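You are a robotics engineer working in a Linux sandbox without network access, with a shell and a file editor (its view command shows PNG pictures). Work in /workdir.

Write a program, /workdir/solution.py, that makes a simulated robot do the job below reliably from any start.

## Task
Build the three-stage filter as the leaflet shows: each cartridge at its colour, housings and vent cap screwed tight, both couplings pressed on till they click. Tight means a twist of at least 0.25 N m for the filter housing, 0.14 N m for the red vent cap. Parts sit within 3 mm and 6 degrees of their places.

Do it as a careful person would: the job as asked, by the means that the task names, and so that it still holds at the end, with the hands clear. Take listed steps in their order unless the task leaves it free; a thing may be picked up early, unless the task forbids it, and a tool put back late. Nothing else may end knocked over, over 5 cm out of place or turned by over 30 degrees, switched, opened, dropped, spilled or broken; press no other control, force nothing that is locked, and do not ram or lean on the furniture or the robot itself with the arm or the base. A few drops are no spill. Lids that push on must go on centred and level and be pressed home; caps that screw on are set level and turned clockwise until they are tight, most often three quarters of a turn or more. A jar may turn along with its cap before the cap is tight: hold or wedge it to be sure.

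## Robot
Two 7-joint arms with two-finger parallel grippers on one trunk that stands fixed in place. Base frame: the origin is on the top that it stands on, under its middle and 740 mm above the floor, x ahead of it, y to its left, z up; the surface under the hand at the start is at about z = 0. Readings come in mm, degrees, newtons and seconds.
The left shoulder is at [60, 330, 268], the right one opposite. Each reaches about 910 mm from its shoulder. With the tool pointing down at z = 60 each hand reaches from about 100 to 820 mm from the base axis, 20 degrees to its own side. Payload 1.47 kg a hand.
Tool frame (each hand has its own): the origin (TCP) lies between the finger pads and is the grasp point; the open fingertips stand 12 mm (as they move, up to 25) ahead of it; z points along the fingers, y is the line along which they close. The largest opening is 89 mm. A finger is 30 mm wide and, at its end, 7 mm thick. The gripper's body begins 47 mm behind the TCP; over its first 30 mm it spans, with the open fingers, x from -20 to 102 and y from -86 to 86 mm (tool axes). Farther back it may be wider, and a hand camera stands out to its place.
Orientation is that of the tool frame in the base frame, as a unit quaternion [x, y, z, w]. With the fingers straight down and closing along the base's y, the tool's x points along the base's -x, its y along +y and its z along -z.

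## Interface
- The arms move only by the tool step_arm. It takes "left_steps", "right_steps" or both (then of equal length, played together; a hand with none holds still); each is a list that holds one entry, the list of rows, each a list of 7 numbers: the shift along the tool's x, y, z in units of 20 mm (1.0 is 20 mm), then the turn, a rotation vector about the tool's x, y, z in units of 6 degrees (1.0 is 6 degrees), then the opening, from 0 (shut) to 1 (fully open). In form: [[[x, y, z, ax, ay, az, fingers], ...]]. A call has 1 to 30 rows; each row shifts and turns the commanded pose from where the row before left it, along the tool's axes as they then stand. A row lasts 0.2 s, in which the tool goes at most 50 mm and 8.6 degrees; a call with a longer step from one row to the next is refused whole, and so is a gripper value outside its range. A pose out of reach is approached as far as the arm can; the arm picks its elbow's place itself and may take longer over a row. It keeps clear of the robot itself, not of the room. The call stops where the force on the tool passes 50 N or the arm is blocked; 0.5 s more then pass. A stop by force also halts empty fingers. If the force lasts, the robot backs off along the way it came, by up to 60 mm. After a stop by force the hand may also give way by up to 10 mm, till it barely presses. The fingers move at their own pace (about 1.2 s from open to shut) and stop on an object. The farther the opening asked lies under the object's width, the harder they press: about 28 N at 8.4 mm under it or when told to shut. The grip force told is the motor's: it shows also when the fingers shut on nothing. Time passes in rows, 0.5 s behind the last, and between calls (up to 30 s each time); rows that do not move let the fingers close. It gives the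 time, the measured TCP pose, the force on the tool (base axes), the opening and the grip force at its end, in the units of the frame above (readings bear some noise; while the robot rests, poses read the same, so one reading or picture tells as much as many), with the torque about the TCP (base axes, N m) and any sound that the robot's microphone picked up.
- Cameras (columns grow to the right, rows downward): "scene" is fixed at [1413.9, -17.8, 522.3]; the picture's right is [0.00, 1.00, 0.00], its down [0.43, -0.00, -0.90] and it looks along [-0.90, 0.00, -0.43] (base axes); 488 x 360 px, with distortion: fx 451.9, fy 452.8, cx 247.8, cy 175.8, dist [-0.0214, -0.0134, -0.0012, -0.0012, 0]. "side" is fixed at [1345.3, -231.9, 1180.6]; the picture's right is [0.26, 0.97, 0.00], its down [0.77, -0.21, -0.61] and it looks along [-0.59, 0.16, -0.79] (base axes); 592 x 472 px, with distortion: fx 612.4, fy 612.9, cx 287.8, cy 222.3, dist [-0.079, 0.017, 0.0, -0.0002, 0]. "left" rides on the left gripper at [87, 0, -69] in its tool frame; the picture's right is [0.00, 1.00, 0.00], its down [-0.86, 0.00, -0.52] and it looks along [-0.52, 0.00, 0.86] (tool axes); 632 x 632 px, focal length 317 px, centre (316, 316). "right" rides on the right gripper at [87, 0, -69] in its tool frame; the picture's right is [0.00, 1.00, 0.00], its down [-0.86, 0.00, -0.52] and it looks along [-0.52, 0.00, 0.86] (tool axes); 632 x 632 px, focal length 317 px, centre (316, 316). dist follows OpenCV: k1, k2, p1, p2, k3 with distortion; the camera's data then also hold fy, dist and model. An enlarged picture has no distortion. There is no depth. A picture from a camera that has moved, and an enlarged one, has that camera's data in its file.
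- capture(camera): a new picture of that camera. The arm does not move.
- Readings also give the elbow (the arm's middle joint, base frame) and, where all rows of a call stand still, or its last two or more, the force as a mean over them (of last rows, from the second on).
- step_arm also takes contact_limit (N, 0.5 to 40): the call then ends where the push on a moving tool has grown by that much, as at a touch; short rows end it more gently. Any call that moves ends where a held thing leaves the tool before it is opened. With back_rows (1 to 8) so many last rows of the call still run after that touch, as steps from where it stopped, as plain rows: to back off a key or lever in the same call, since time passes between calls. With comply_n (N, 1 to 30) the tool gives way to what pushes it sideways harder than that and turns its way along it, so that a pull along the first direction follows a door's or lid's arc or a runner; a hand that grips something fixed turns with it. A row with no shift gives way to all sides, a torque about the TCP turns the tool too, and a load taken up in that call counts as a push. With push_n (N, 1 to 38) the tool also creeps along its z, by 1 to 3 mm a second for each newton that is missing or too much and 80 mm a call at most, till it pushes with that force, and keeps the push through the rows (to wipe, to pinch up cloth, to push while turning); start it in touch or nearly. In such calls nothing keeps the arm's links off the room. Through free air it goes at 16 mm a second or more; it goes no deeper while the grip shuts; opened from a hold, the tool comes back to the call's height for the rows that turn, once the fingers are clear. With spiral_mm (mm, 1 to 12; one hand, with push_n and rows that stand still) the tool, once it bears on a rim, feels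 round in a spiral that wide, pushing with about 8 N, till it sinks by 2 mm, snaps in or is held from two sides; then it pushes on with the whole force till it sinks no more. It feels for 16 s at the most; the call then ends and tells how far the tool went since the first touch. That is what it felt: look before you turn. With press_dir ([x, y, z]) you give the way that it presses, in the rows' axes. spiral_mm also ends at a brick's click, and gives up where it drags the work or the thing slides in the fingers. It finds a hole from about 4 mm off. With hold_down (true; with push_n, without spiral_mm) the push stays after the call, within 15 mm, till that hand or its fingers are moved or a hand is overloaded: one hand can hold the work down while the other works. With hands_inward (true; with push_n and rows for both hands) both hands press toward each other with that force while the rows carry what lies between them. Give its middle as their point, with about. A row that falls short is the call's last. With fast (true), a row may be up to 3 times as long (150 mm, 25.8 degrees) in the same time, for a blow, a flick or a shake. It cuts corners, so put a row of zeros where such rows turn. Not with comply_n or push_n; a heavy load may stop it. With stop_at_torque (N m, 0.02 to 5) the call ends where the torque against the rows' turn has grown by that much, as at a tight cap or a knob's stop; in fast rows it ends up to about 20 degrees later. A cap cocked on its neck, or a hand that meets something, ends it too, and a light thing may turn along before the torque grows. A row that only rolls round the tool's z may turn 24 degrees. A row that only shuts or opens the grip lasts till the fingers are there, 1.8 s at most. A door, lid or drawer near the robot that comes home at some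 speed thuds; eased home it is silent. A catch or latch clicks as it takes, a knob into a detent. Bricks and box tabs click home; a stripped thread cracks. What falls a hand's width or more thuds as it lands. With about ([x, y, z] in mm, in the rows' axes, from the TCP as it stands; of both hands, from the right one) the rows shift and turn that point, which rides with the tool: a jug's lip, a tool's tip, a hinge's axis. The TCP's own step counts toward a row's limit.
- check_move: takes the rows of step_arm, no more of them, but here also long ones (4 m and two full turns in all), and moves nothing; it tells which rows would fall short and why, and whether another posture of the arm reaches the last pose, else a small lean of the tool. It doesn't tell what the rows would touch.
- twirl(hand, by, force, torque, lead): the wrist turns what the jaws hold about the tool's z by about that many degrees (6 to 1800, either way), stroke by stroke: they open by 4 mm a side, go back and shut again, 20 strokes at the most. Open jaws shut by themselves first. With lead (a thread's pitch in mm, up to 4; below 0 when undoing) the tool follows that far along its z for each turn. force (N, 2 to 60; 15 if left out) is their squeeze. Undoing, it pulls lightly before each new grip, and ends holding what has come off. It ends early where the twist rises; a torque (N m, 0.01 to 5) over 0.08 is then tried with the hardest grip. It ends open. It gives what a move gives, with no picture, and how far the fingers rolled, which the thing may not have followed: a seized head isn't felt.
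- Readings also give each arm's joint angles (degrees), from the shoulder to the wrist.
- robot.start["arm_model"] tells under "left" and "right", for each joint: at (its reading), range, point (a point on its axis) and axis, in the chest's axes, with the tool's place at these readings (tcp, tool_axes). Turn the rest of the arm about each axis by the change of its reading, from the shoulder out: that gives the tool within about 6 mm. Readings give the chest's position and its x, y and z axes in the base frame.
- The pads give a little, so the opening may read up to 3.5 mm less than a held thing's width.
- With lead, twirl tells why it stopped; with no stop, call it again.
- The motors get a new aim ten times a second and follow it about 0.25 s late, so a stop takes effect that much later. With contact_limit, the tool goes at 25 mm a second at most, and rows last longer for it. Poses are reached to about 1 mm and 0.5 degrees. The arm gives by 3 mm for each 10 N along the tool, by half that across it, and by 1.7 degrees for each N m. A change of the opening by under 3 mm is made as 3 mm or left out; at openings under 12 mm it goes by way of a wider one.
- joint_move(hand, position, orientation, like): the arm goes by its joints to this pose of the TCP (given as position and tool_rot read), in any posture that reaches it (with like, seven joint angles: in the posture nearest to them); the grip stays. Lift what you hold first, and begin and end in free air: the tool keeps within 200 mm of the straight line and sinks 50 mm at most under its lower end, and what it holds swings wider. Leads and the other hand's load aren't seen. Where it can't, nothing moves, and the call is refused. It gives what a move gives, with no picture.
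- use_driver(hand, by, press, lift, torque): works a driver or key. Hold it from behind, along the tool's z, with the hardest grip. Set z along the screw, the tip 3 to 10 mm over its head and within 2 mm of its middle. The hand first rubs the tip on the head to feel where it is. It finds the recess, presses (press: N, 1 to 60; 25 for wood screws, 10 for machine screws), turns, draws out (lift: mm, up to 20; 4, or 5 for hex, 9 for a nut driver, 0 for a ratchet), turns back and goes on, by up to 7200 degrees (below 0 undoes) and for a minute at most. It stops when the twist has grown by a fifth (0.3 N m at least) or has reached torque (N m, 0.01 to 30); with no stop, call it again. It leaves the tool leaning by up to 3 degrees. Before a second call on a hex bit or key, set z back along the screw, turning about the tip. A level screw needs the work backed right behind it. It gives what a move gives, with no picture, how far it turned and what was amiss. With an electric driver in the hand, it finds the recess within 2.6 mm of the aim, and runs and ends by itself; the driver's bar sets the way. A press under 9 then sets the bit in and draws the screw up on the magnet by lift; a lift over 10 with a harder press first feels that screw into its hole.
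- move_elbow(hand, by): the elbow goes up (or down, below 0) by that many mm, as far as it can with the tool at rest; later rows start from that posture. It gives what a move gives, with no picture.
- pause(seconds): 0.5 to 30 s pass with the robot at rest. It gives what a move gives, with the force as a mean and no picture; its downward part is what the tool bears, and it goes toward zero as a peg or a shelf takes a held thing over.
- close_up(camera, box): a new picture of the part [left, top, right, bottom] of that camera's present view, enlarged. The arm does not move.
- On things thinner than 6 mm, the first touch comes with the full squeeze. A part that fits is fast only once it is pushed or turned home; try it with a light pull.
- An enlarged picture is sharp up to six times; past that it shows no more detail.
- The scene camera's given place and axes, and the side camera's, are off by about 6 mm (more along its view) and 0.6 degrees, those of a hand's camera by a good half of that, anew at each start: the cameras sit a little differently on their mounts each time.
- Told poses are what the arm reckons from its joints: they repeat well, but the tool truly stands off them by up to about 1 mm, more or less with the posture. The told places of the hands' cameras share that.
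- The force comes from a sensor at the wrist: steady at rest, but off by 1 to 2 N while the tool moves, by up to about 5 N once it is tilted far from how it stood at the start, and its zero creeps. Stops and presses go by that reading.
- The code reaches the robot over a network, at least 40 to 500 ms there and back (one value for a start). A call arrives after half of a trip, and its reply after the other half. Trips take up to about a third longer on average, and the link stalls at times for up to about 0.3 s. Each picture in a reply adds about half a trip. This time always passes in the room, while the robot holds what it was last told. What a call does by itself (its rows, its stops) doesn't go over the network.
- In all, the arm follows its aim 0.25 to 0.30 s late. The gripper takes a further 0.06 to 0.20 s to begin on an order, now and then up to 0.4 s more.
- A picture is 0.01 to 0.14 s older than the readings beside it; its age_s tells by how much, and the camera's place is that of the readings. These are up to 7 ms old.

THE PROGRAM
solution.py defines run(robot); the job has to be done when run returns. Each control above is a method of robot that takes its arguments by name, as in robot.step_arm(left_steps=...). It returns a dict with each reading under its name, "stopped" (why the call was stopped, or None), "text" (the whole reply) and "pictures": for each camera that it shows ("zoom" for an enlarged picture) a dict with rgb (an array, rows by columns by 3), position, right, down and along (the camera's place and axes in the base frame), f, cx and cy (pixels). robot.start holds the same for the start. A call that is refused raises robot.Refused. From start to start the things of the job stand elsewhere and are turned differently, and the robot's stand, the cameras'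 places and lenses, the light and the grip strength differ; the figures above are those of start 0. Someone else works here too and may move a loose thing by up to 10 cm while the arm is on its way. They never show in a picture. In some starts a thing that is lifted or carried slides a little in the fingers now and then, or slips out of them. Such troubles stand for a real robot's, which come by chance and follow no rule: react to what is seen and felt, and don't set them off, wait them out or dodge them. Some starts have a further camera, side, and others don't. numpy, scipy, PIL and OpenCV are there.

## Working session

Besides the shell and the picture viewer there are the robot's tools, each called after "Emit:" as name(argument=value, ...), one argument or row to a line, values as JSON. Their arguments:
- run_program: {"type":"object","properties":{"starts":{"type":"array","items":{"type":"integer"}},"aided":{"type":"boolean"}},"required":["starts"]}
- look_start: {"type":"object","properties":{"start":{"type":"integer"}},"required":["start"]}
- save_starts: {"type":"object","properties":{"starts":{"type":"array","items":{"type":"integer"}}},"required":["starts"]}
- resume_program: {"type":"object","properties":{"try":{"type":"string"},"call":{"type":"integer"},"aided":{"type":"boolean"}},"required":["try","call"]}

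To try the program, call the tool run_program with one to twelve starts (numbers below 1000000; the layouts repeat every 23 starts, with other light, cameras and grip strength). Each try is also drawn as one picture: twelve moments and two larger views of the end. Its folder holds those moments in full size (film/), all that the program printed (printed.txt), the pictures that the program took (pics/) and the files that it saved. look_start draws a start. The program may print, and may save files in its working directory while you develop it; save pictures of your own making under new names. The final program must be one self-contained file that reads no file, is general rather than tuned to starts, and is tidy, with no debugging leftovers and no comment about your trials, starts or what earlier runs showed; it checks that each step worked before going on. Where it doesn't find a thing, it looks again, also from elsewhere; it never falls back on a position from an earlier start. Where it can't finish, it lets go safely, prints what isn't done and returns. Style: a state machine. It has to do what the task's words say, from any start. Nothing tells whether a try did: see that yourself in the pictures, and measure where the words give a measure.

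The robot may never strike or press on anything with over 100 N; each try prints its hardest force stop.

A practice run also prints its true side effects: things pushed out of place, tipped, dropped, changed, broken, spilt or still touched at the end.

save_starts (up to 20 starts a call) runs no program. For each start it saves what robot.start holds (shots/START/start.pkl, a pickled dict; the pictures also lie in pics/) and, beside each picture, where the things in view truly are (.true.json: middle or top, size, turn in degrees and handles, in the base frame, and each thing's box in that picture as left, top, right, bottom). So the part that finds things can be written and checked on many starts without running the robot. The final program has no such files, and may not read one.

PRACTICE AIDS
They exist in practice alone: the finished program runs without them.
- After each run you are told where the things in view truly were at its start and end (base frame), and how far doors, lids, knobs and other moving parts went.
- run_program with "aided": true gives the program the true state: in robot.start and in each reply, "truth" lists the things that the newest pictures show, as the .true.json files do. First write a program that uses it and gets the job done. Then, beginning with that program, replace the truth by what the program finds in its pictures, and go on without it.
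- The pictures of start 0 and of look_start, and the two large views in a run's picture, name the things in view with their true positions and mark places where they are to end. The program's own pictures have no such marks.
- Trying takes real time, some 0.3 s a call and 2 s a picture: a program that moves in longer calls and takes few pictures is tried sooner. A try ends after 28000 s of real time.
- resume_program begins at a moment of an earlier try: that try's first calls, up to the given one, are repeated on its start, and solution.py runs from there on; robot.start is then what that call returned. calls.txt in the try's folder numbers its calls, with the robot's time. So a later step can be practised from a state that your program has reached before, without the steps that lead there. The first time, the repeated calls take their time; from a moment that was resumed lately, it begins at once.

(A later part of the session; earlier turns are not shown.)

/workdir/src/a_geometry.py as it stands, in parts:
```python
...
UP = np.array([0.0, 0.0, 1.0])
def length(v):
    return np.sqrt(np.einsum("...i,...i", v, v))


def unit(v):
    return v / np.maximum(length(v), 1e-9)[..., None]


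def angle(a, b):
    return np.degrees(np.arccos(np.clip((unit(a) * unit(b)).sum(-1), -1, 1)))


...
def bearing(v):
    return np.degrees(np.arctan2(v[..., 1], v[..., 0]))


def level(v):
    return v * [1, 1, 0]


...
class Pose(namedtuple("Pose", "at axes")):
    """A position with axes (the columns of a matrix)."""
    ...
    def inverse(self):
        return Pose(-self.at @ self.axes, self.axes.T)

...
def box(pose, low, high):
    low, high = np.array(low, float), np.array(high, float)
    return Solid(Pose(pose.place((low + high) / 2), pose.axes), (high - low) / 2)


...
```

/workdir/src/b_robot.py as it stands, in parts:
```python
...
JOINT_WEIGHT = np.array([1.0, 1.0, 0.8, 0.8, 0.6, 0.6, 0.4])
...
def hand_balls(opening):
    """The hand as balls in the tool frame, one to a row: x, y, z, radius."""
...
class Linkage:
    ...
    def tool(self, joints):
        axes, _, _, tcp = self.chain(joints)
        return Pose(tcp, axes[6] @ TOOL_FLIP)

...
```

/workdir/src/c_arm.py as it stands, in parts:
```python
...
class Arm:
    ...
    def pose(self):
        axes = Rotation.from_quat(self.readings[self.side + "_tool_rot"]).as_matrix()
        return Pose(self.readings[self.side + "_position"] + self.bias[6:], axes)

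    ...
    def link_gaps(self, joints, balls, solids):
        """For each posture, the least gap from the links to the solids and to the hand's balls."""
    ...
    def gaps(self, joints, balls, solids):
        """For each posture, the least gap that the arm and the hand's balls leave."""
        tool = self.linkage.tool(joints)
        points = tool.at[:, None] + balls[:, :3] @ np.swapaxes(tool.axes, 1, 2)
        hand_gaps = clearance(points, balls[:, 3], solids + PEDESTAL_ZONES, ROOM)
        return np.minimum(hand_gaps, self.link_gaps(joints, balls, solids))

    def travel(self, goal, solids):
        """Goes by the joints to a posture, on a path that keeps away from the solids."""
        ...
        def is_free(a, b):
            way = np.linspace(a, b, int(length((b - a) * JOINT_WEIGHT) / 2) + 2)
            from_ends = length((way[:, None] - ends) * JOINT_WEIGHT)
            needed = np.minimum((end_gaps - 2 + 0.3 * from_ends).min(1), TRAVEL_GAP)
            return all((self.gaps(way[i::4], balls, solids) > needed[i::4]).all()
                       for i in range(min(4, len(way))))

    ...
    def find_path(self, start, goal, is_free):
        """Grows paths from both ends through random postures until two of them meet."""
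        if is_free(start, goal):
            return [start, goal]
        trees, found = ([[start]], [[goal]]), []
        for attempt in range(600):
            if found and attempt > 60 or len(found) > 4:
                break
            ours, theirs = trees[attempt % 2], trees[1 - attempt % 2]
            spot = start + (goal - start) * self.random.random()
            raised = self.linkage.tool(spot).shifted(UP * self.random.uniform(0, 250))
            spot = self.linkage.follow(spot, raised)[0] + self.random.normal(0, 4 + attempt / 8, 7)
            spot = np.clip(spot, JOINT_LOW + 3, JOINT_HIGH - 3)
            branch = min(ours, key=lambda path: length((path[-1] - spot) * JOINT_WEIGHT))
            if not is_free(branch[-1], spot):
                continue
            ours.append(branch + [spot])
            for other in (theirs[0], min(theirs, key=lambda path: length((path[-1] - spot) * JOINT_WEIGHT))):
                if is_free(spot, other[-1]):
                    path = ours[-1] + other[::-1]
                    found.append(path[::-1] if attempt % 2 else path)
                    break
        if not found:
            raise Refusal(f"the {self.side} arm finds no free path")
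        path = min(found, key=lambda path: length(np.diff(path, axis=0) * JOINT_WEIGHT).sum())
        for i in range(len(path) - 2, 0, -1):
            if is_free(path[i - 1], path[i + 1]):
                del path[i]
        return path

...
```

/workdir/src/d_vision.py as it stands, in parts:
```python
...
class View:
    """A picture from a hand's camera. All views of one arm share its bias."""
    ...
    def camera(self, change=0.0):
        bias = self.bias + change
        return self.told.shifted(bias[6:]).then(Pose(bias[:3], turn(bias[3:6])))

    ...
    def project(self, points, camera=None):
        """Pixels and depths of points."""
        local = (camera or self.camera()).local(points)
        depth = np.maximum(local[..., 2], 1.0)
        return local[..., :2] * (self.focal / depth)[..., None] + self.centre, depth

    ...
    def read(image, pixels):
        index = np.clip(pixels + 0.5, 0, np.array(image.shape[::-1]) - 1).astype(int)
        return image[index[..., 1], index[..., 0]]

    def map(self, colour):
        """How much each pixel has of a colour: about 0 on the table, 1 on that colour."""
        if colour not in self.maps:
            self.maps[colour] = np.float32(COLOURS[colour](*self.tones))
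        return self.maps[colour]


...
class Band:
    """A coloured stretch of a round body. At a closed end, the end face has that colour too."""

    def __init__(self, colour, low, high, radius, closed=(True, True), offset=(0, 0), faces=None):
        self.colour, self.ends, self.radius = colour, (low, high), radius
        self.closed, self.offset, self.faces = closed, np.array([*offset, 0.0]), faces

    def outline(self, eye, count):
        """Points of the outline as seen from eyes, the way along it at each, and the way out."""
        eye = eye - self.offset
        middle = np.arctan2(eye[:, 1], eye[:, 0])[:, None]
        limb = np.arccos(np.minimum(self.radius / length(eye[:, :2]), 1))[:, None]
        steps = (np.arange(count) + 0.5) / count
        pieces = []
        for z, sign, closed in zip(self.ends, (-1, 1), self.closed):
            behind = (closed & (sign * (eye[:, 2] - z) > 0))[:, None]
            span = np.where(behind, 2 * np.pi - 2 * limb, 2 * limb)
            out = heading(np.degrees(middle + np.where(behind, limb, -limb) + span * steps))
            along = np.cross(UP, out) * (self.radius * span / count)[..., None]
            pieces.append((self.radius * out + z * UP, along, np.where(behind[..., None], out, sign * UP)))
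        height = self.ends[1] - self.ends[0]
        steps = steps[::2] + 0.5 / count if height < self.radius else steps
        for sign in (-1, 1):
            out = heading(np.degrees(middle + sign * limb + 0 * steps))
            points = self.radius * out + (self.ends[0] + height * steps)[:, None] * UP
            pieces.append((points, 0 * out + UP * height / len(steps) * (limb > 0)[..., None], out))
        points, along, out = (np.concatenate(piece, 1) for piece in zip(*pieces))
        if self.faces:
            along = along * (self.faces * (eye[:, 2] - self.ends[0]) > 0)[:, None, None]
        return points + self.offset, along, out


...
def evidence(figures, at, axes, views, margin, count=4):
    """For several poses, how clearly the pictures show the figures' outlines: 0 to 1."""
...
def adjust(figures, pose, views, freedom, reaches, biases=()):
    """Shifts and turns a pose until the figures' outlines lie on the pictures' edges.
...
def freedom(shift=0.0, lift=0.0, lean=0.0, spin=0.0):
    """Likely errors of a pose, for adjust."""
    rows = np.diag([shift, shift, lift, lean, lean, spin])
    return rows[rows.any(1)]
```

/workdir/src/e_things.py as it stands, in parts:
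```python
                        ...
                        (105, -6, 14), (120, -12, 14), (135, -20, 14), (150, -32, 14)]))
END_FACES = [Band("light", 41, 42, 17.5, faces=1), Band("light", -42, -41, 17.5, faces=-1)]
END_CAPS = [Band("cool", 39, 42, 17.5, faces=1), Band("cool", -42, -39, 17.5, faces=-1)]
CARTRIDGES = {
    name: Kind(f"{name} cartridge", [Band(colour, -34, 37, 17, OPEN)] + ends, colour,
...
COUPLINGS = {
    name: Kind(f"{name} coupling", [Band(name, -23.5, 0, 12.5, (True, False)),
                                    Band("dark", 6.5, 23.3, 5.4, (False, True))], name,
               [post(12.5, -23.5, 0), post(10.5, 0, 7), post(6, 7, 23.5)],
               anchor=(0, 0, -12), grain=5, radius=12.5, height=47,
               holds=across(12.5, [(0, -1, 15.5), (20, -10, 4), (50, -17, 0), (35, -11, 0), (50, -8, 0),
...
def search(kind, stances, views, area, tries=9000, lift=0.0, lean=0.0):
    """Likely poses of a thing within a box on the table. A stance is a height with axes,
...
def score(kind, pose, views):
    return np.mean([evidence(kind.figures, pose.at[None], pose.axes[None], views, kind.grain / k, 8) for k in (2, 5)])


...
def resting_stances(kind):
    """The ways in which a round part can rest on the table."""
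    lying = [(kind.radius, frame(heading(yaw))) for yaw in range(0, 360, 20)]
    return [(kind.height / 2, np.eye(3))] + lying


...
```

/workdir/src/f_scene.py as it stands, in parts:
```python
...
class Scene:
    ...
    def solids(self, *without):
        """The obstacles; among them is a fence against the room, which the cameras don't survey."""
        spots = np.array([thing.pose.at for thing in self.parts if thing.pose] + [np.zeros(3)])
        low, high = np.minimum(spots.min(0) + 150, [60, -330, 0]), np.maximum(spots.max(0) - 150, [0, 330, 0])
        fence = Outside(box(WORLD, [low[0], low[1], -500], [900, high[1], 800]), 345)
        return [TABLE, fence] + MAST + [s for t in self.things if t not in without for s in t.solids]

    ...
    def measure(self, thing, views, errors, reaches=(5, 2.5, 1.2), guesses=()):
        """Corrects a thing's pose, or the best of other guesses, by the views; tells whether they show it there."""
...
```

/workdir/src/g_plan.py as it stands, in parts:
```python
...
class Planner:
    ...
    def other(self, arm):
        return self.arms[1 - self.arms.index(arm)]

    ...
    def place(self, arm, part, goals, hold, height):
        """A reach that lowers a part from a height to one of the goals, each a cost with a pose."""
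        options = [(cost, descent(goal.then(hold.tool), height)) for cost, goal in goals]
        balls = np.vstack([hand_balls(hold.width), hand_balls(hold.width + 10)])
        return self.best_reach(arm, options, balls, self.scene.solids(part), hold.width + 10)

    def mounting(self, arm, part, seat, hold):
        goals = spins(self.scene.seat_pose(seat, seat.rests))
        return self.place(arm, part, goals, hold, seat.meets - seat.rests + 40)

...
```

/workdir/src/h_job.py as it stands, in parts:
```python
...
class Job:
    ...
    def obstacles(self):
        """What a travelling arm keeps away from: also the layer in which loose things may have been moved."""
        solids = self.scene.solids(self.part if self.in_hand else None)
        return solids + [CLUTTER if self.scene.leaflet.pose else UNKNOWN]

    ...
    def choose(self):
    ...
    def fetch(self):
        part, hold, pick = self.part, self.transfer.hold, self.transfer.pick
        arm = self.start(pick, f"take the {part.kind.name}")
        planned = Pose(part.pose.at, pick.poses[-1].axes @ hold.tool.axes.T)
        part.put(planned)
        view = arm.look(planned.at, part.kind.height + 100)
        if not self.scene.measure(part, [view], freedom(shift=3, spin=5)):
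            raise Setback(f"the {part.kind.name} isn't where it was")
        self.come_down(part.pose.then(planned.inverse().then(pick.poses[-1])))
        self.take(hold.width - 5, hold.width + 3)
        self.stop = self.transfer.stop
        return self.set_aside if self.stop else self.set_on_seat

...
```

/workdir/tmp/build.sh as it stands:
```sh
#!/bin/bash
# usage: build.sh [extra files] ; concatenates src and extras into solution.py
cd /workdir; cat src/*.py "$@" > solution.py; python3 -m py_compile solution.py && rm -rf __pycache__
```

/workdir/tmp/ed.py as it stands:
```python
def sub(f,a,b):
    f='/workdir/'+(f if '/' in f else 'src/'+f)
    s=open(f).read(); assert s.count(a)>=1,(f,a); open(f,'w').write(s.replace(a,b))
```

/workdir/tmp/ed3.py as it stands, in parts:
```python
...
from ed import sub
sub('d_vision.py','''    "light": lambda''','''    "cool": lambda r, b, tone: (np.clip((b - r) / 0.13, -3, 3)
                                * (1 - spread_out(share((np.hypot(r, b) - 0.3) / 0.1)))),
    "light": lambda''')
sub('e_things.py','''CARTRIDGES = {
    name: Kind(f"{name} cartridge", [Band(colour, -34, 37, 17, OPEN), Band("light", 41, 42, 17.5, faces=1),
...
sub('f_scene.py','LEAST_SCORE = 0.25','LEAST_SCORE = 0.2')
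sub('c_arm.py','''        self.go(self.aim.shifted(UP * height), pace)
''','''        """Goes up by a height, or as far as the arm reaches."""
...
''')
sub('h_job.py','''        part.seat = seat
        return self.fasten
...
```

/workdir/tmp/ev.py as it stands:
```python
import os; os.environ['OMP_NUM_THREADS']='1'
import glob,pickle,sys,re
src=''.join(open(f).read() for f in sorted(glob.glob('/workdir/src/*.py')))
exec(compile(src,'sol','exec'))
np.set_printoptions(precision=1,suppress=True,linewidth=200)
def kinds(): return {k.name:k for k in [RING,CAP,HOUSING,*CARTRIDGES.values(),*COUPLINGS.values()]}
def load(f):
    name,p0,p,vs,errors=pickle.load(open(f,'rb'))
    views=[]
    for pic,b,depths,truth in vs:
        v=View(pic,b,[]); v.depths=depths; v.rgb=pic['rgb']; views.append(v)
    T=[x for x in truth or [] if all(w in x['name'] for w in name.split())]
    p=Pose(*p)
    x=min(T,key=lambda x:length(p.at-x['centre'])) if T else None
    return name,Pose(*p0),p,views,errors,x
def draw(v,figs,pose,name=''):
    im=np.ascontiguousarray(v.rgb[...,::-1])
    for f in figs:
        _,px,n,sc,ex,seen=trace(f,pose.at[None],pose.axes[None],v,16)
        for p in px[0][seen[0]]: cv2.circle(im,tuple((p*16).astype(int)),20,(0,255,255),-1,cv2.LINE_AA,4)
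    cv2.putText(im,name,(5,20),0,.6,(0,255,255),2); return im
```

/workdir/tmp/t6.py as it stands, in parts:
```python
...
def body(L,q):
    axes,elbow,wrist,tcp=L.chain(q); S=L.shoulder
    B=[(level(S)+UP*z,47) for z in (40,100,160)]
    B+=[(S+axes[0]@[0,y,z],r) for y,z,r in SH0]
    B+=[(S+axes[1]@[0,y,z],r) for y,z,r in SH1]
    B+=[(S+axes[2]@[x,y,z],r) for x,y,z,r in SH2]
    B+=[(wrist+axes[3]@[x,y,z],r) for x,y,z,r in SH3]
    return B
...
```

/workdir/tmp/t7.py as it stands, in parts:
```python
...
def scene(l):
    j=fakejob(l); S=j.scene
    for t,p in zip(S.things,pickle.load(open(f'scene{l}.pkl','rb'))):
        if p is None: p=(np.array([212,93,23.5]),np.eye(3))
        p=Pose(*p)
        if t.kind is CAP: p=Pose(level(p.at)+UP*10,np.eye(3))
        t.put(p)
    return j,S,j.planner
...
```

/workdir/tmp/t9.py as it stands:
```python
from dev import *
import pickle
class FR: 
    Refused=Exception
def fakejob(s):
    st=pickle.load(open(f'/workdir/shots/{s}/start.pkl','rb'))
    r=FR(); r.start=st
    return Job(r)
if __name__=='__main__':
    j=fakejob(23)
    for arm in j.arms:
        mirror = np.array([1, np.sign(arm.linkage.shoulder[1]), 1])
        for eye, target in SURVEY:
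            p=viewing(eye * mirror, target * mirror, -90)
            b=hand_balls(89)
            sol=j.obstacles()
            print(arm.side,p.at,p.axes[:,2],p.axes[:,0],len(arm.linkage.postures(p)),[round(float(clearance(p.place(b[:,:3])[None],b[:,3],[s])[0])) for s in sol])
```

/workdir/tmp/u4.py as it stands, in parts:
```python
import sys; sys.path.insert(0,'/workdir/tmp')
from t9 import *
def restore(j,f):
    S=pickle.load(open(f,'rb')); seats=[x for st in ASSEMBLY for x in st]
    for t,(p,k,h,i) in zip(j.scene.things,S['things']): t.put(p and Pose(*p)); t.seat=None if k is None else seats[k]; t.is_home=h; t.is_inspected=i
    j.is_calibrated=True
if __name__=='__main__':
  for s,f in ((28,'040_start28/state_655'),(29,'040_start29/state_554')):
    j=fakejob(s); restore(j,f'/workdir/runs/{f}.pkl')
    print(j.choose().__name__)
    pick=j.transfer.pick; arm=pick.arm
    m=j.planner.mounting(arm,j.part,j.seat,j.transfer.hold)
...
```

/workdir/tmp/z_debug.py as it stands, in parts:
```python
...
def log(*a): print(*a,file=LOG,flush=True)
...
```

```bash
cd /workdir/tmp && cat > x1.py <<'E'
from u4 import *
import ev
R='/workdir/runs/058_start71/'
ims=[]
for f in ('m_060_inspect','m_053_inspect','m_059_fetch'):
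    name,p0,p,vs,errors=pickle.load(open(R+f+'.pkl','rb'))
    V=[]
    for pic,b,d,t in vs:
        v=View(pic,b,[]); v.depths=d; V.append(v)
        k=COUPLINGS['green']; true=Pose(np.array([741.3,-95.6,23.5]),np.eye(3))
        print(f,'angle',angle(v.camera().at-true.at,UP).round(),bearing(v.camera().at-true.at).round(),'true',[round(float(np.mean([evidence([g],true.at[None],true.axes[None],[v],5/m,8) for m in (2,5)])),2) for g in k.figures],'found',[round(float(np.mean([evidence([g],p[0][None],p[1][None],[v],5/m,8) for m in (2,5)])),2) for g in k.figures])
        c=v.project(true.at)[0].astype(int); h=int(45*v.focal/length(v.camera().at-true.at)); cut=lambda im:cv2.resize(im[max(c[1]-h,0):c[1]+h,max(c[0]-h,0):c[0]+h],(300,300))
        g=lambda m:cv2.cvtColor(np.uint8(np.clip(m,0,1)*255),cv2.COLOR_GRAY2BGR)
        ims.append(np.vstack([cut(pic['rgb'][...,::-1]),cut(g(v.map('green'))),cut(g(v.map('dark')))]))
        q=v.project(true.place([0,0,-12])+12*unit(level(v.camera().at-true.at)))[0].astype(int); print(pic['rgb'][q[1],q[0]],v.tones[:,q[1],q[0]].round(2).tolist())
cv2.imwrite('m.png',np.hstack(ims))
E
python3 x1.py
```

```text
m_060_inspect angle 8.0 138.0 true [0.18, -0.25] found [0.25, -0.02]
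[50 60 56] [-0.09000000357627869, -0.12999999523162842, -0.7900000214576721]
m_060_inspect angle 40.0 -90.0 true [0.4, 0.45] found [0.36, 0.33]
[30 48 35] [-0.33000001311302185, -0.3100000023841858, -1.0]
m_053_inspect angle 24.0 89.0 true [0.31, 0.05] found [0.31, 0.05]
[49 70 56] [-0.27000001072883606, -0.27000001072883606, -0.800000011920929]
m_053_inspect angle 40.0 -90.0 true [0.46, 0.48] found [0.47, 0.48]
[29 46 34] [-0.33000001311302185, -0.3100000023841858, -1.0199999809265137]
m_059_fetch angle 4.0 -64.0 true [0.16, -0.19] found [0.17, -0.2]
[44 73 52] [-0.36000001430511475, -0.3400000035762787, -0.5799999833106995]
```

View /workdir/tmp/m.png

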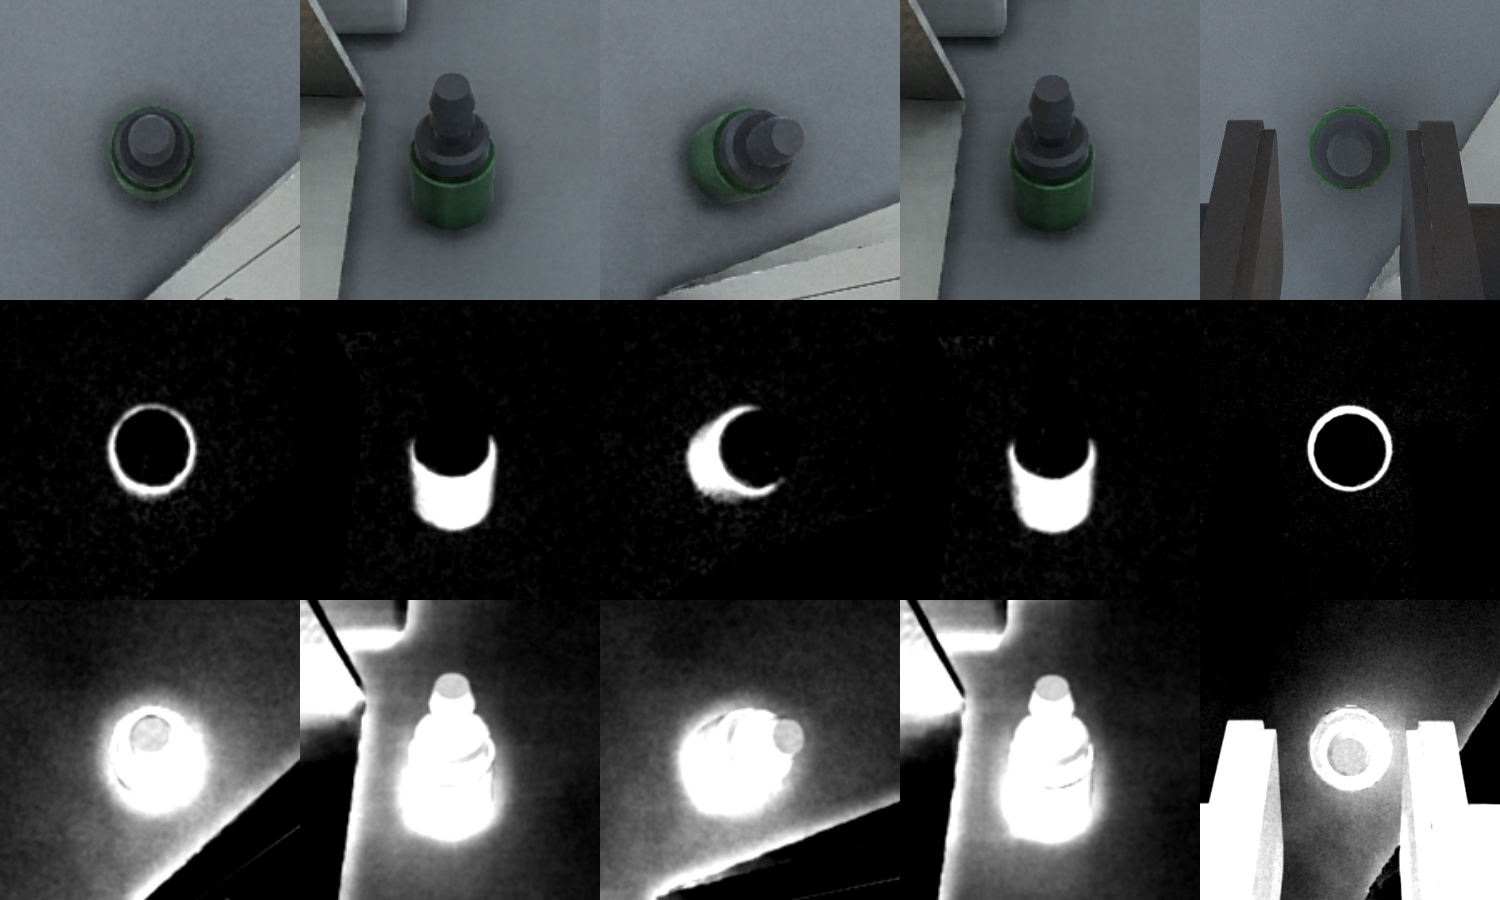

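```bash
cd /workdir && cat > /tmp/e.py <<'E'
import sys; sys.path.insert(0,'/workdir/tmp')
from ed import sub
sub('d_vision.py','''    """A coloured stretch of a round body. At a closed end, the end face has that colour too."""

    def __init__(self, colour, low, high, radius, closed=(True, True), offset=(0, 0), faces=None):
        self.colour, self.ends, self.radius = colour, (low, high), radius
        self.closed, self.offset, self.faces = closed, np.array([*offset, 0.0]), faces
''','''    """A coloured stretch of a round body. At a closed end, the end face has that colour too.
    It shows to an eye whose angle to the axis lies between the slants."""

    def __init__(self, colour, low, high, radius, closed=(True, True), offset=(0, 0), slants=(0, 180)):
        self.colour, self.ends, self.radius = colour, (low, high), radius
        self.closed, self.offset, self.slants = closed, np.array([*offset, 0.0]), slants
''')
sub('d_vision.py','''        if self.faces:
            along = along * (self.faces * (eye[:, 2] - self.ends[0]) > 0)[:, None, None]
        return points + self.offset, along, out
''','''        slant = np.degrees(np.arctan2(length(eye[:, :2]), eye[:, 2] - self.ends[0]))[:, None, None]
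        return points + self.offset, along * (self.slants[0] <= slant) * (slant <= self.slants[1]), out
''')
sub('e_things.py','''END_FACES = [Band("light", 41, 42, 17.5, faces=1), Band("light", -42, -41, 17.5, faces=-1)]
END_CAPS = [Band("cool", 39, 42, 17.5, faces=1), Band("cool", -42, -39, 17.5, faces=-1)]
''','''END_FACES = [Band("light", 41, 42, 17.5, slants=(0, 90)), Band("light", -42, -41, 17.5, slants=(90, 180))]
END_CAPS = [Band("cool", 39, 42, 17.5, slants=(0, 90)), Band("cool", -42, -39, 17.5, slants=(90, 180))]
''')
sub('e_things.py','''[Band(name, -23.5, 0, 12.5, (True, False)),
                                    Band("dark", 6.5, 23.3, 5.4, (False, True))], name,''','''[Band(name, -23.5, 0, 12.5, slants=(0, 15)),
                                    Band(name, -23.5, 0, 12.5, (True, False), slants=(15, 180)),
                                    Band("dark", 6.5, 23.3, 5.4, (False, True), slants=(25, 150))], name,''')
sub('h_job.py','''        if not self.scene.measure(part, [view], freedom(shift=3, spin=5)):
            raise''','''        if not self.scene.measure(part, [view], freedom(shift=3, spin=5)) and self.setbacks < 2:
            raise''')
E
python3 /tmp/e.py; cd tmp; cat > x2.py <<'E'
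from u4 import *
import glob
for f in sorted(glob.glob('/workdir/runs/05[678]_*/m_*.pkl')):
    name,p0,p,vs,errors=pickle.load(open(f,'rb'))
    if 'coupling' not in name or not('inspect' in f or 'fetch' in f): continue
    V=[]
    for pic,b,d,t in vs:
        v=View(pic,b,[]); v.depths=d; V.append(v)
    k=COUPLINGS[name.split()[0]]; x=[x for x in t if all(w in x['name'] for w in name.split())][0]
    p0=Pose(*p0); p=Pose(*p)
    if 'inspect' in f:
        C=search(k,resting_stances(k),V,box(Pose(level(p.at),np.eye(3)),[-130,-130,0],[130,130,0]))
        C.sort(key=lambda q:-score(k,q,V)); q=C[0]
        alt=max([score(k,c,V) for c in C if angle(c.axes[:,2],q.axes[:,2])>25]+[0])
    else: q=adjust(k.figures,p0,V,errors,(5,2.5,1.2)); alt=0
    e=q.at-x['centre']; s=score(k,q,V)
    if x['tilt']<20 or s<0.35 or s-alt<0.15 or length(e)>2: print(f[14:-4],name[:5],'tilt',x['tilt'],round(angle(q.axes[:,2],UP)),'sc %.2f alt %.2f'%(s,alt),e,'old',p.at-x['centre'],[round(angle(v.camera().at-q.at,q.axes[:,2])) for v in V])
E
python3 x2.py
```

```text
056_start55/m_056_inspect blue  tilt 90 90 sc 0.57 alt 0.42 [ 0.3  0.4 -0.5] old [ 0.3  0.4 -0.5] [66, 101]
056_start58/m_048_inspect green tilt 0 0 sc 0.29 alt 0.18 [-0.5 -0.8 -0.5] old [-0.7 -0.5 -0.5] [25, 24]
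056_start58/m_049_fetch blue  tilt 90 90 sc 0.44 alt 0.00 [-2.3 -0.8 -0.5] old [-2.3 -0.8 -0.5] [45]
056_start58/m_051_fetch green tilt 0 0 sc 0.40 alt 0.00 [-0.8 -0.6 -0.5] old [-0.7 -2.8 -0.5] [14]
056_start59/m_048_inspect blue  tilt 90 90 sc 0.57 alt 0.43 [-0.9 -1.  -0.5] old [-0.9 -1.  -0.5] [108, 89]
056_start59/m_049_inspect green tilt 90 90 sc 0.47 alt 0.37 [-0.4 -0.3 -0.5] old [-0.4 -0.5 -0.5] [65, 104]
056_start62/m_050_inspect green tilt 0 0 sc 0.31 alt 0.18 [ 0.4  0.3 -0.5] old [ 0.4  0.3 -0.5] [24, 25]
056_start62/m_052_inspect blue  tilt 90 90 sc 0.50 alt 0.46 [ 0.2 -0.2 -0.5] old [ 0.1 -0.2 -0.5] [51, 92]
056_start62/m_055_fetch green tilt 0 0 sc 0.46 alt 0.00 [ 0.4  0.6 -0.5] old [ 0.4  0.6 -0.5] [27]
057_start66/m_054_inspect blue  tilt 90 90 sc 0.52 alt 0.39 [-0.3  0.8 -0.5] old [-0.3  0.8 -0.5] [102, 97]
057_start66/m_063_inspect green tilt 90 90 sc 0.66 alt 0.53 [ 0.1  0.1 -0.5] old [ 0.1  0.1 -0.5] [91, 91]
058_start71/m_053_inspect green tilt 0 0 sc 0.41 alt 0.20 [ 0.4  0.3 -0.5] old [ 0.3  0.4 -0.5] [24, 40]
058_start71/m_059_fetch green tilt 0 0 sc 0.51 alt 0.00 [ 0.8 -0.  -0.5] old [ 0.3  0.4 -0.5] [4]
058_start71/m_060_inspect green tilt 0 0 sc 0.43 alt 0.20 [ 0.8  0.1 -0.5] old [  0.8  12.5 -11.5] [8, 40]
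058_start71/m_061_inspect green tilt 0 0 sc 0.42 alt 0.26 [ 0.8 -0.1 -0.5] old [  0.9  12.5 -11.5] [10, 39]
058_start71/m_062_inspect green tilt 0 0 sc 0.39 alt 0.21 [ 0.6 -0.  -0.5] old [ 0.5  1.  -0.5] [10, 39]
058_start71/m_063_fetch green tilt 0 0 sc 0.51 alt 0.00 [ 0.8  0.  -0.5] old [ 0.5  1.  -0.5] [4]
058_start71/m_064_inspect green tilt 0 0 sc 0.45 alt 0.27 [ 0.9 -0.2 -0.5] old [ 0.8 -0.9  2. ] [8, 40]
058_start71/m_065_fetch green tilt 0 3 sc 0.54 alt 0.00 [ 0.8 -0.4  2. ] old [ 0.8 -0.9  2. ] [4]
058_start74/m_047_inspect blue  tilt 90 90 sc 0.54 alt 0.40 [ 1.  -0.1 -0.5] old [ 1.1 -0.1 -0.5] [109, 87]
058_start75/m_047_inspect blue  tilt 90 90 sc 0.53 alt 0.40 [-0.2  0.5 -0.5] old [-0.2  0.4 -0.5] [95, 79]
058_start75/m_048_inspect green tilt 90 90 sc 0.51 alt 0.39 [ 0.4  0.5 -0.5] old [ 0.4  0.5 -0.5] [99, 67]
058_start86/m_051_inspect blue  tilt 90 90 sc 0.46 alt 0.33 [-0.4 -0.5 -0.5] old [-0.4 -0.6 -0.5] [67, 98]
058_start86/m_052_inspect green tilt 0 0 sc 0.38 alt 0.15 [-0.2 -0.8 -0.5] old [-0.1 -0.8 -0.5] [26, 25]
058_start86/m_055_fetch green tilt 0 0 sc 0.44 alt 0.00 [-0.4 -0.6 -0.5] old [-4.3 -3.3 -0.5] [4]
```

```bash
cd /workdir && cat > /tmp/e.py <<'E'
import sys; sys.path.insert(0,'/workdir/tmp')
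from ed import sub
sub('e_things.py','''(True, False), slants=(15, 180)),
''','''(True, False), slants=(45, 180)),
''')
sub('e_things.py','''[Band(name, -23.5, 0, 12.5, slants=(0, 15)),
''','''[Band(name, -23.5, 0, 12.5, slants=(0, 15)),
                                    Band(name, -23.5, 3, 12.5, (True, False), slants=(15, 45)),
''')
E
python3 /tmp/e.py; cd tmp; python3 x2.py | grep "tilt 0"; cat > x3.py <<'E'
from u4 import *
L=open('/workdir/runs/058_start71/log.txt').read()
print(L[L.index('choose call 49'):L.index('put_back call 504')][-2500:])
E
python3 x3.py | cut -c1-170; ls ../runs/058_start71/state_4*
```

```text
056_start58/m_048_inspect green tilt 0 0 sc 0.42 alt 0.18 [-0.5 -0.7 -0.5] old [-0.7 -0.5 -0.5] [25, 24]
056_start58/m_051_fetch green tilt 0 0 sc 0.40 alt 0.00 [-0.8 -0.6 -0.5] old [-0.7 -2.8 -0.5] [14]
056_start62/m_050_inspect green tilt 0 0 sc 0.36 alt 0.18 [ 0.3  0.3 -0.5] old [ 0.4  0.3 -0.5] [24, 25]
056_start62/m_055_fetch green tilt 0 0 sc 0.52 alt 0.00 [ 0.4  0.1 -0.5] old [ 0.4  0.6 -0.5] [28]
058_start71/m_053_inspect green tilt 0 0 sc 0.51 alt 0.20 [ 0.3 -0.1 -0.5] old [ 0.3  0.4 -0.5] [24, 40]
058_start71/m_059_fetch green tilt 0 0 sc 0.51 alt 0.00 [ 0.8 -0.  -0.5] old [ 0.3  0.4 -0.5] [4]
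058_start71/m_060_inspect green tilt 0 0 sc 0.46 alt 0.20 [ 0.8 -0.  -0.5] old [  0.8  12.5 -11.5] [8, 40]
058_start71/m_061_inspect green tilt 0 0 sc 0.44 alt 0.26 [ 0.5 -0.  -0.5] old [  0.9  12.5 -11.5] [10, 39]
058_start71/m_062_inspect green tilt 0 0 sc 0.44 alt 0.21 [ 0.5  0.1 -0.5] old [ 0.5  1.  -0.5] [10, 39]
058_start71/m_063_fetch green tilt 0 0 sc 0.51 alt 0.00 [ 0.8  0.  -0.5] old [ 0.5  1.  -0.5] [4]
058_start71/m_064_inspect green tilt 0 0 sc 0.49 alt 0.27 [ 0.8  0.  -0.5] old [ 0.8 -0.9  2. ] [8, 40]
058_start71/m_065_fetch green tilt 0 3 sc 0.54 alt 0.00 [ 0.8 -0.4  2. ] old [ 0.8 -0.9  2. ] [4]
058_start86/m_052_inspect green tilt 0 0 sc 0.43 alt 0.15 [-0.  -0.8 -0.5] old [-0.1 -0.8 -0.5] [26, 25]
058_start86/m_055_fetch green tilt 0 0 sc 0.44 alt 0.00 [-0.4 -0.6 -0.5] old [-4.3 -3.3 -0.5] [4]
../runs/058_start71/state_412.pkl
../runs/058_start71/state_426.pkl
../runs/058_start71/state_439.pkl
../runs/058_start71/state_487.pklTraceback (most recent call last):
  File "/workdir/tmp/x3.py", line 3, in <module>
    print(L[L.index('choose call 49'):L.index('put_back call 504')][-2500:])
            ~~~~~~~^^^^^^^^^^^^^^^^^^
ValueError: substring not found
```

```bash
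cd /workdir/tmp; sed -n '/choose call 487/,/choose call 52/p' ../runs/058_start71/log.txt | cut -c1-170 | head -50; cat > x3.py <<'E'
from u4 import *
import time
j=fakejob(25); restore(j,'/workdir/runs/058_start71/state_487.pkl')
print(j.choose().__name__)
pick=j.transfer.pick; arm=pick.arm; other=j.planner.other(arm)
m=j.planner.mounting(arm,j.part,j.seat,j.transfer.hold)
print(pick.posture,m.posture,m.poses[0].at,m.poses[0].axes[:,2].round(2))
j.in_hand=j.transfer.hold.tool.inverse(); b=j.part.kind.balls(); load=np.c_[j.in_hand.place(b[:,:3]),b[:,3]]
balls=np.vstack([hand_balls(55),load]); solids=j.obstacles()+other.linkage.solids(np.array([40.,-25,0,65,0,90,0]))
ends=np.array([pick.posture,m.posture]); print('end gaps',arm.gaps(ends,balls,solids))
for q in np.linspace(*ends,9): print(q,arm.linkage.tool(q).at,arm.gaps(q[None],balls,solids),arm.link_gaps(q[None],balls,[]),arm.link_gaps(q[None],balls,solids))
pickle.dump((ends,balls),open('p71.pkl','wb'))
E
python3 x3.py
```

```text
choose call 487 t=1051 cpu=52 wall=883 
  plan housing left slant 60 stop None 1s
fetch call 487 t=1051 cpu=53 wall=884 housing
    #488 joint_move right [  0.  -6.  -2. 124.  25.  82.  96.] [ 418. -240.  236.]
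    #489 joint_move right [ 30. -16.  -1.  95.  12.  86.  48.] [409. -76. 493.]
    #490 joint_move right [ 60. -25.   0.  65.   0.  90.   0.] [221. -51. 768.]
    #491 joint_move left [ 19.  40.  20.  55.  50.  88. -59.] [ 498. -167.  401.]
    #492 joint_move left [ 51.  33.  21.  56.  10.  87. -41.] [ 266. -270.  351.]
    #493 joint_move left [ 78.  43.  -0.  71.  -8.  95. -15.] [ 207. -181.  130.]
    #494 step_arm left [ 206.6 -181.   129.6] F [-0.5 -0.5  0.6] o 72.8  
  043_fetch housing ok=True sc=0.61 at [ 209.3 -165.    28.5] tilt 90.0 moved [0.9 0.5 0. ] 0.6 err [ 1.3  1.  -0.5] ttilt 90
    #498 step_arm left [ 206.7 -181.   129.7] F [-0.8 -0.3  0.5] o 72.8  
    #499 step_arm left [ 206.3 -181.4   42.1] F [-0.7 -0.4  0.2] o 72.8  
    #500 step_arm left [ 206.3 -181.5   34. ] F [-0.5 -0.4  0.7] o 72.8  
    #501 step_arm left [ 206.3 -181.4   34.2] F [-0.6 -0.6  0.8] o 54.8  
    #502 step_arm left [ 206.8 -181.6  128.5] F [-0.3 -0.5 -0.4] o 54.8  
set_on_seat call 502 t=1080 cpu=54 wall=903 housing
    #503 joint_move right [ 40. -25.   0.  65.   0.  90.   0.] [ 307. -123.  768.]
SETBACK the left arm finds no free path
set_on_seat call 503 t=1082 cpu=59 wall=909 housing
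SETBACK the left arm finds no free path
set_on_seat call 503 t=1082 cpu=63 wall=914 housing
SETBACK no arm can mount the housing
recover call 503 t=1082 cpu=63 wall=914 housing
    #504 step_arm left [ 206.6 -181.5  223.6] F [-0.5 -0.2 -0.4] o 54.8  
put_back call 504 t=1096 cpu=63 wall=924 housing
set_aside call 504 t=1096 cpu=63 wall=924 housing
    #505 joint_move right [ 60. -25.   0.  65.   0.  90.   0.] [221. -51. 768.]
  REFUSED joint_move left [ 76.4  49.3  10.2  18.9 -15.2 113.8 -45.6] [ 214.5 -264.6  371.5] L [76.2, 41.0, 3.5, 58.6, -10.3, 109.3, -16.3] R [57.5, -25.1, 0.9, 65.2, 1.4
    #506 joint_move left [ 76.  45.   7.  39. -13. 112. -31.] [ 209. -238.  296.]
    #507 joint_move left [ 76.  49.  10.  19. -15. 114. -46.] [ 215. -265.  371.]
    #508 joint_move left [ 52.  32.   9.  58.  -9. 101. -29.] [ 390. -134.  311.]
    #509 joint_move left [ 27.  14.   7.  98.  -2.  88. -12.] [444.  86. 225.]
    #510 joint_move left [  2.  -3.   6. 137.   4.  76.   5.] [336. 279. 130.] OFF [ 10.9   0.1 -10.8  -0.1  -0.3   0.    0.3]
  044_set_aside housing sc=0.84>0.84 at [321.  280.  124.5] tilt 90.2 moved [0. 0. 0.] 0.0 err [1.  1.  0.5] ttilt 90
    #514 step_arm left [335.  278.2  54.7] F [-0.5 -0.6 -0.4] o 54.8  
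    #515 step_arm left [335.3 277.8  34.4] F [-1.2 -0.2  0.8] o 54.8 stopped in row 30 (left hand): the force on the tool changed by as much as was asked; the commanded p
    #516 step_arm left [335.4 277.8  34.4] F [-0.7 -0.3  0.6] o 68.8  
    #517 step_arm left [334.6 278.1 129.4] F [-0.4 -0.2  0.3] o 68.8  
choose call 517 t=1124 cpu=65 wall=949 
inspect call 517 t=1124 cpu=65 wall=949 housing
    #518 joint_move left [-13.  -7.  -3. 143.  17.  75. -71.] [327. 339. 130.] OFF [ 6.  -0.1 -5.7 -0.  -0.7 -0.2  0.8]
    #519 joint_move left [ -39.  -11.   -1.  148.   31.   74. -147.] [320. 404. 137.]
    #520 step_arm left [319.8 403.1 137.6] F [-0.4 -0.3  0.6] o 88.8  
    #523 joint_move left [-19. -18.  -1. 107.  15.  82. -74.] [472. 414. 427.]
    #524 joint_move left [  0. -25.   0.  65.   0.  90.   0.] [382. 330. 768.]
    #525 joint_move right [ 63.  -8.   0. 100. -10.  47.  35.] [345. 171. 502.]
    #526 joint_move right [ 68.   9.  -1. 134. -22.   4.  70.] [259. 194. 155.]
  045_inspect housing ok=True sc=0.64 at [320.9 275.7  28.5] tilt 90.0 moved [0.  0.5 0. ] 0.5 err [ 0.9  0.7 -0.5] ttilt 90
    #529 joint_move right [ 64.  -8.  -1. 100. -11.  47.  35.] [339. 174. 502.]
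fetch
[ 77.9  42.9  -0.2  70.8  -7.9  95.3 -15. ] [  -1.2    5.    19.4  123.8   73.3   57.6 -119. ] [500.8  16.6 247.7] [-0.  -0.9 -0.5]
end gaps [30. 30.]
[ 77.9  42.9  -0.2  70.8  -7.9  95.3 -15. ] [ 207.3 -181.2  129.9] [30.] [30.] [30.]
[ 68.   38.2   2.2  77.4   2.2  90.5 -28. ] [ 229.5 -166.5  133.6] [-6.] [30.] [30.]
[ 58.1  33.4   4.7  84.   12.4  85.8 -41. ] [ 253.5 -155.8  145.9] [-40.6] [30.] [30.]
[ 48.2  28.7   7.1  90.7  22.5  81.1 -54. ] [ 282.9 -146.2  164.4] [-27.9] [30.] [30.]
[ 38.3  23.9   9.6  97.3  32.7  76.4 -67. ] [ 319.3 -133.7  186. ] [-10.4] [30.] [30.]
[ 28.4  19.2  12.  103.9  42.8  71.7 -80. ] [ 362.3 -114.1  207.7] [-7.4] [30.] [30.]
[ 18.5  14.5  14.5 110.6  53.   67.  -93. ] [409.5 -84.  226.7] [19.8] [30.] [30.]
[   8.7    9.7   16.9  117.2   63.2   62.3 -106. ] [457.3 -40.8 240.6] [30.] [30.] [30.]
[  -1.2    5.    19.4  123.8   73.3   57.6 -119. ] [500.8  16.6 247.7] [30.] [30.] [30.]
```

```bash
cd /workdir/tmp; cat > x4.py <<'E'
from u4 import *
import time
j=fakejob(25); restore(j,'/workdir/runs/058_start71/state_487.pkl')
ends,balls=pickle.load(open('p71.pkl','rb'))
arm,other=j.arms; j.part=[p for p in j.scene.parts if length(p.pose.at-[208,-166,29])<10][0]; j.in_hand=True
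solids=j.obstacles()+other.linkage.solids(np.array([38.,-25,0,65,0,90,0]))
arm.readings['left_joint angles']=ends[0]; arm.readings['left_opening']=55; arm.load=balls[len(hand_balls(55)):]
for seed in range(10):
    arm.random=np.random.default_rng(seed); W=[]; arm.swing=lambda q:W.append(q); t=time.time()
    try: arm.travel(ends[1],solids); print(len(W),round(length(np.diff([ends[0]]+W,axis=0)*JOINT_WEIGHT).sum()),round(time.time()-t,1),end=' | ')
    except Refusal: print('none',round(time.time()-t,1),end=' | ')
print()
E
python3 x4.py; cat > /tmp/e.py <<'E'
import sys; sys.path.insert(0,'/workdir/tmp')
from ed import sub
sub('c_arm.py','''            if not is_free(branch[-1], spot):
                continue
            ours''','''            steps = (branch[-1] + part * (spot - branch[-1]) for part in (1, 0.4, 0.15))
            spot = next((step for step in steps if is_free(branch[-1], step)), None)
            if spot is None:
                continue
            ours''')
E
python3 /tmp/e.py; python3 x4.py
```

```text
5 215 0.7 | 4 186 3.3 | 3 154 2.3 | 8 346 3.8 | 4 147 0.7 | none 5.0 | 5 197 2.7 | 4 191 0.7 | none 4.8 | 4 155 0.6 | 
5 146 1.1 | 5 141 2.6 | 4 132 1.3 | 4 142 1.8 | 6 209 1.4 | 5 205 1.8 | 5 154 2.6 | 6 154 1.7 | 4 140 2.0 | 5 143 1.3 | 
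```

```bash
cd /workdir && tmp/build.sh tmp/z_debug.py
```

```text
(no output)
```

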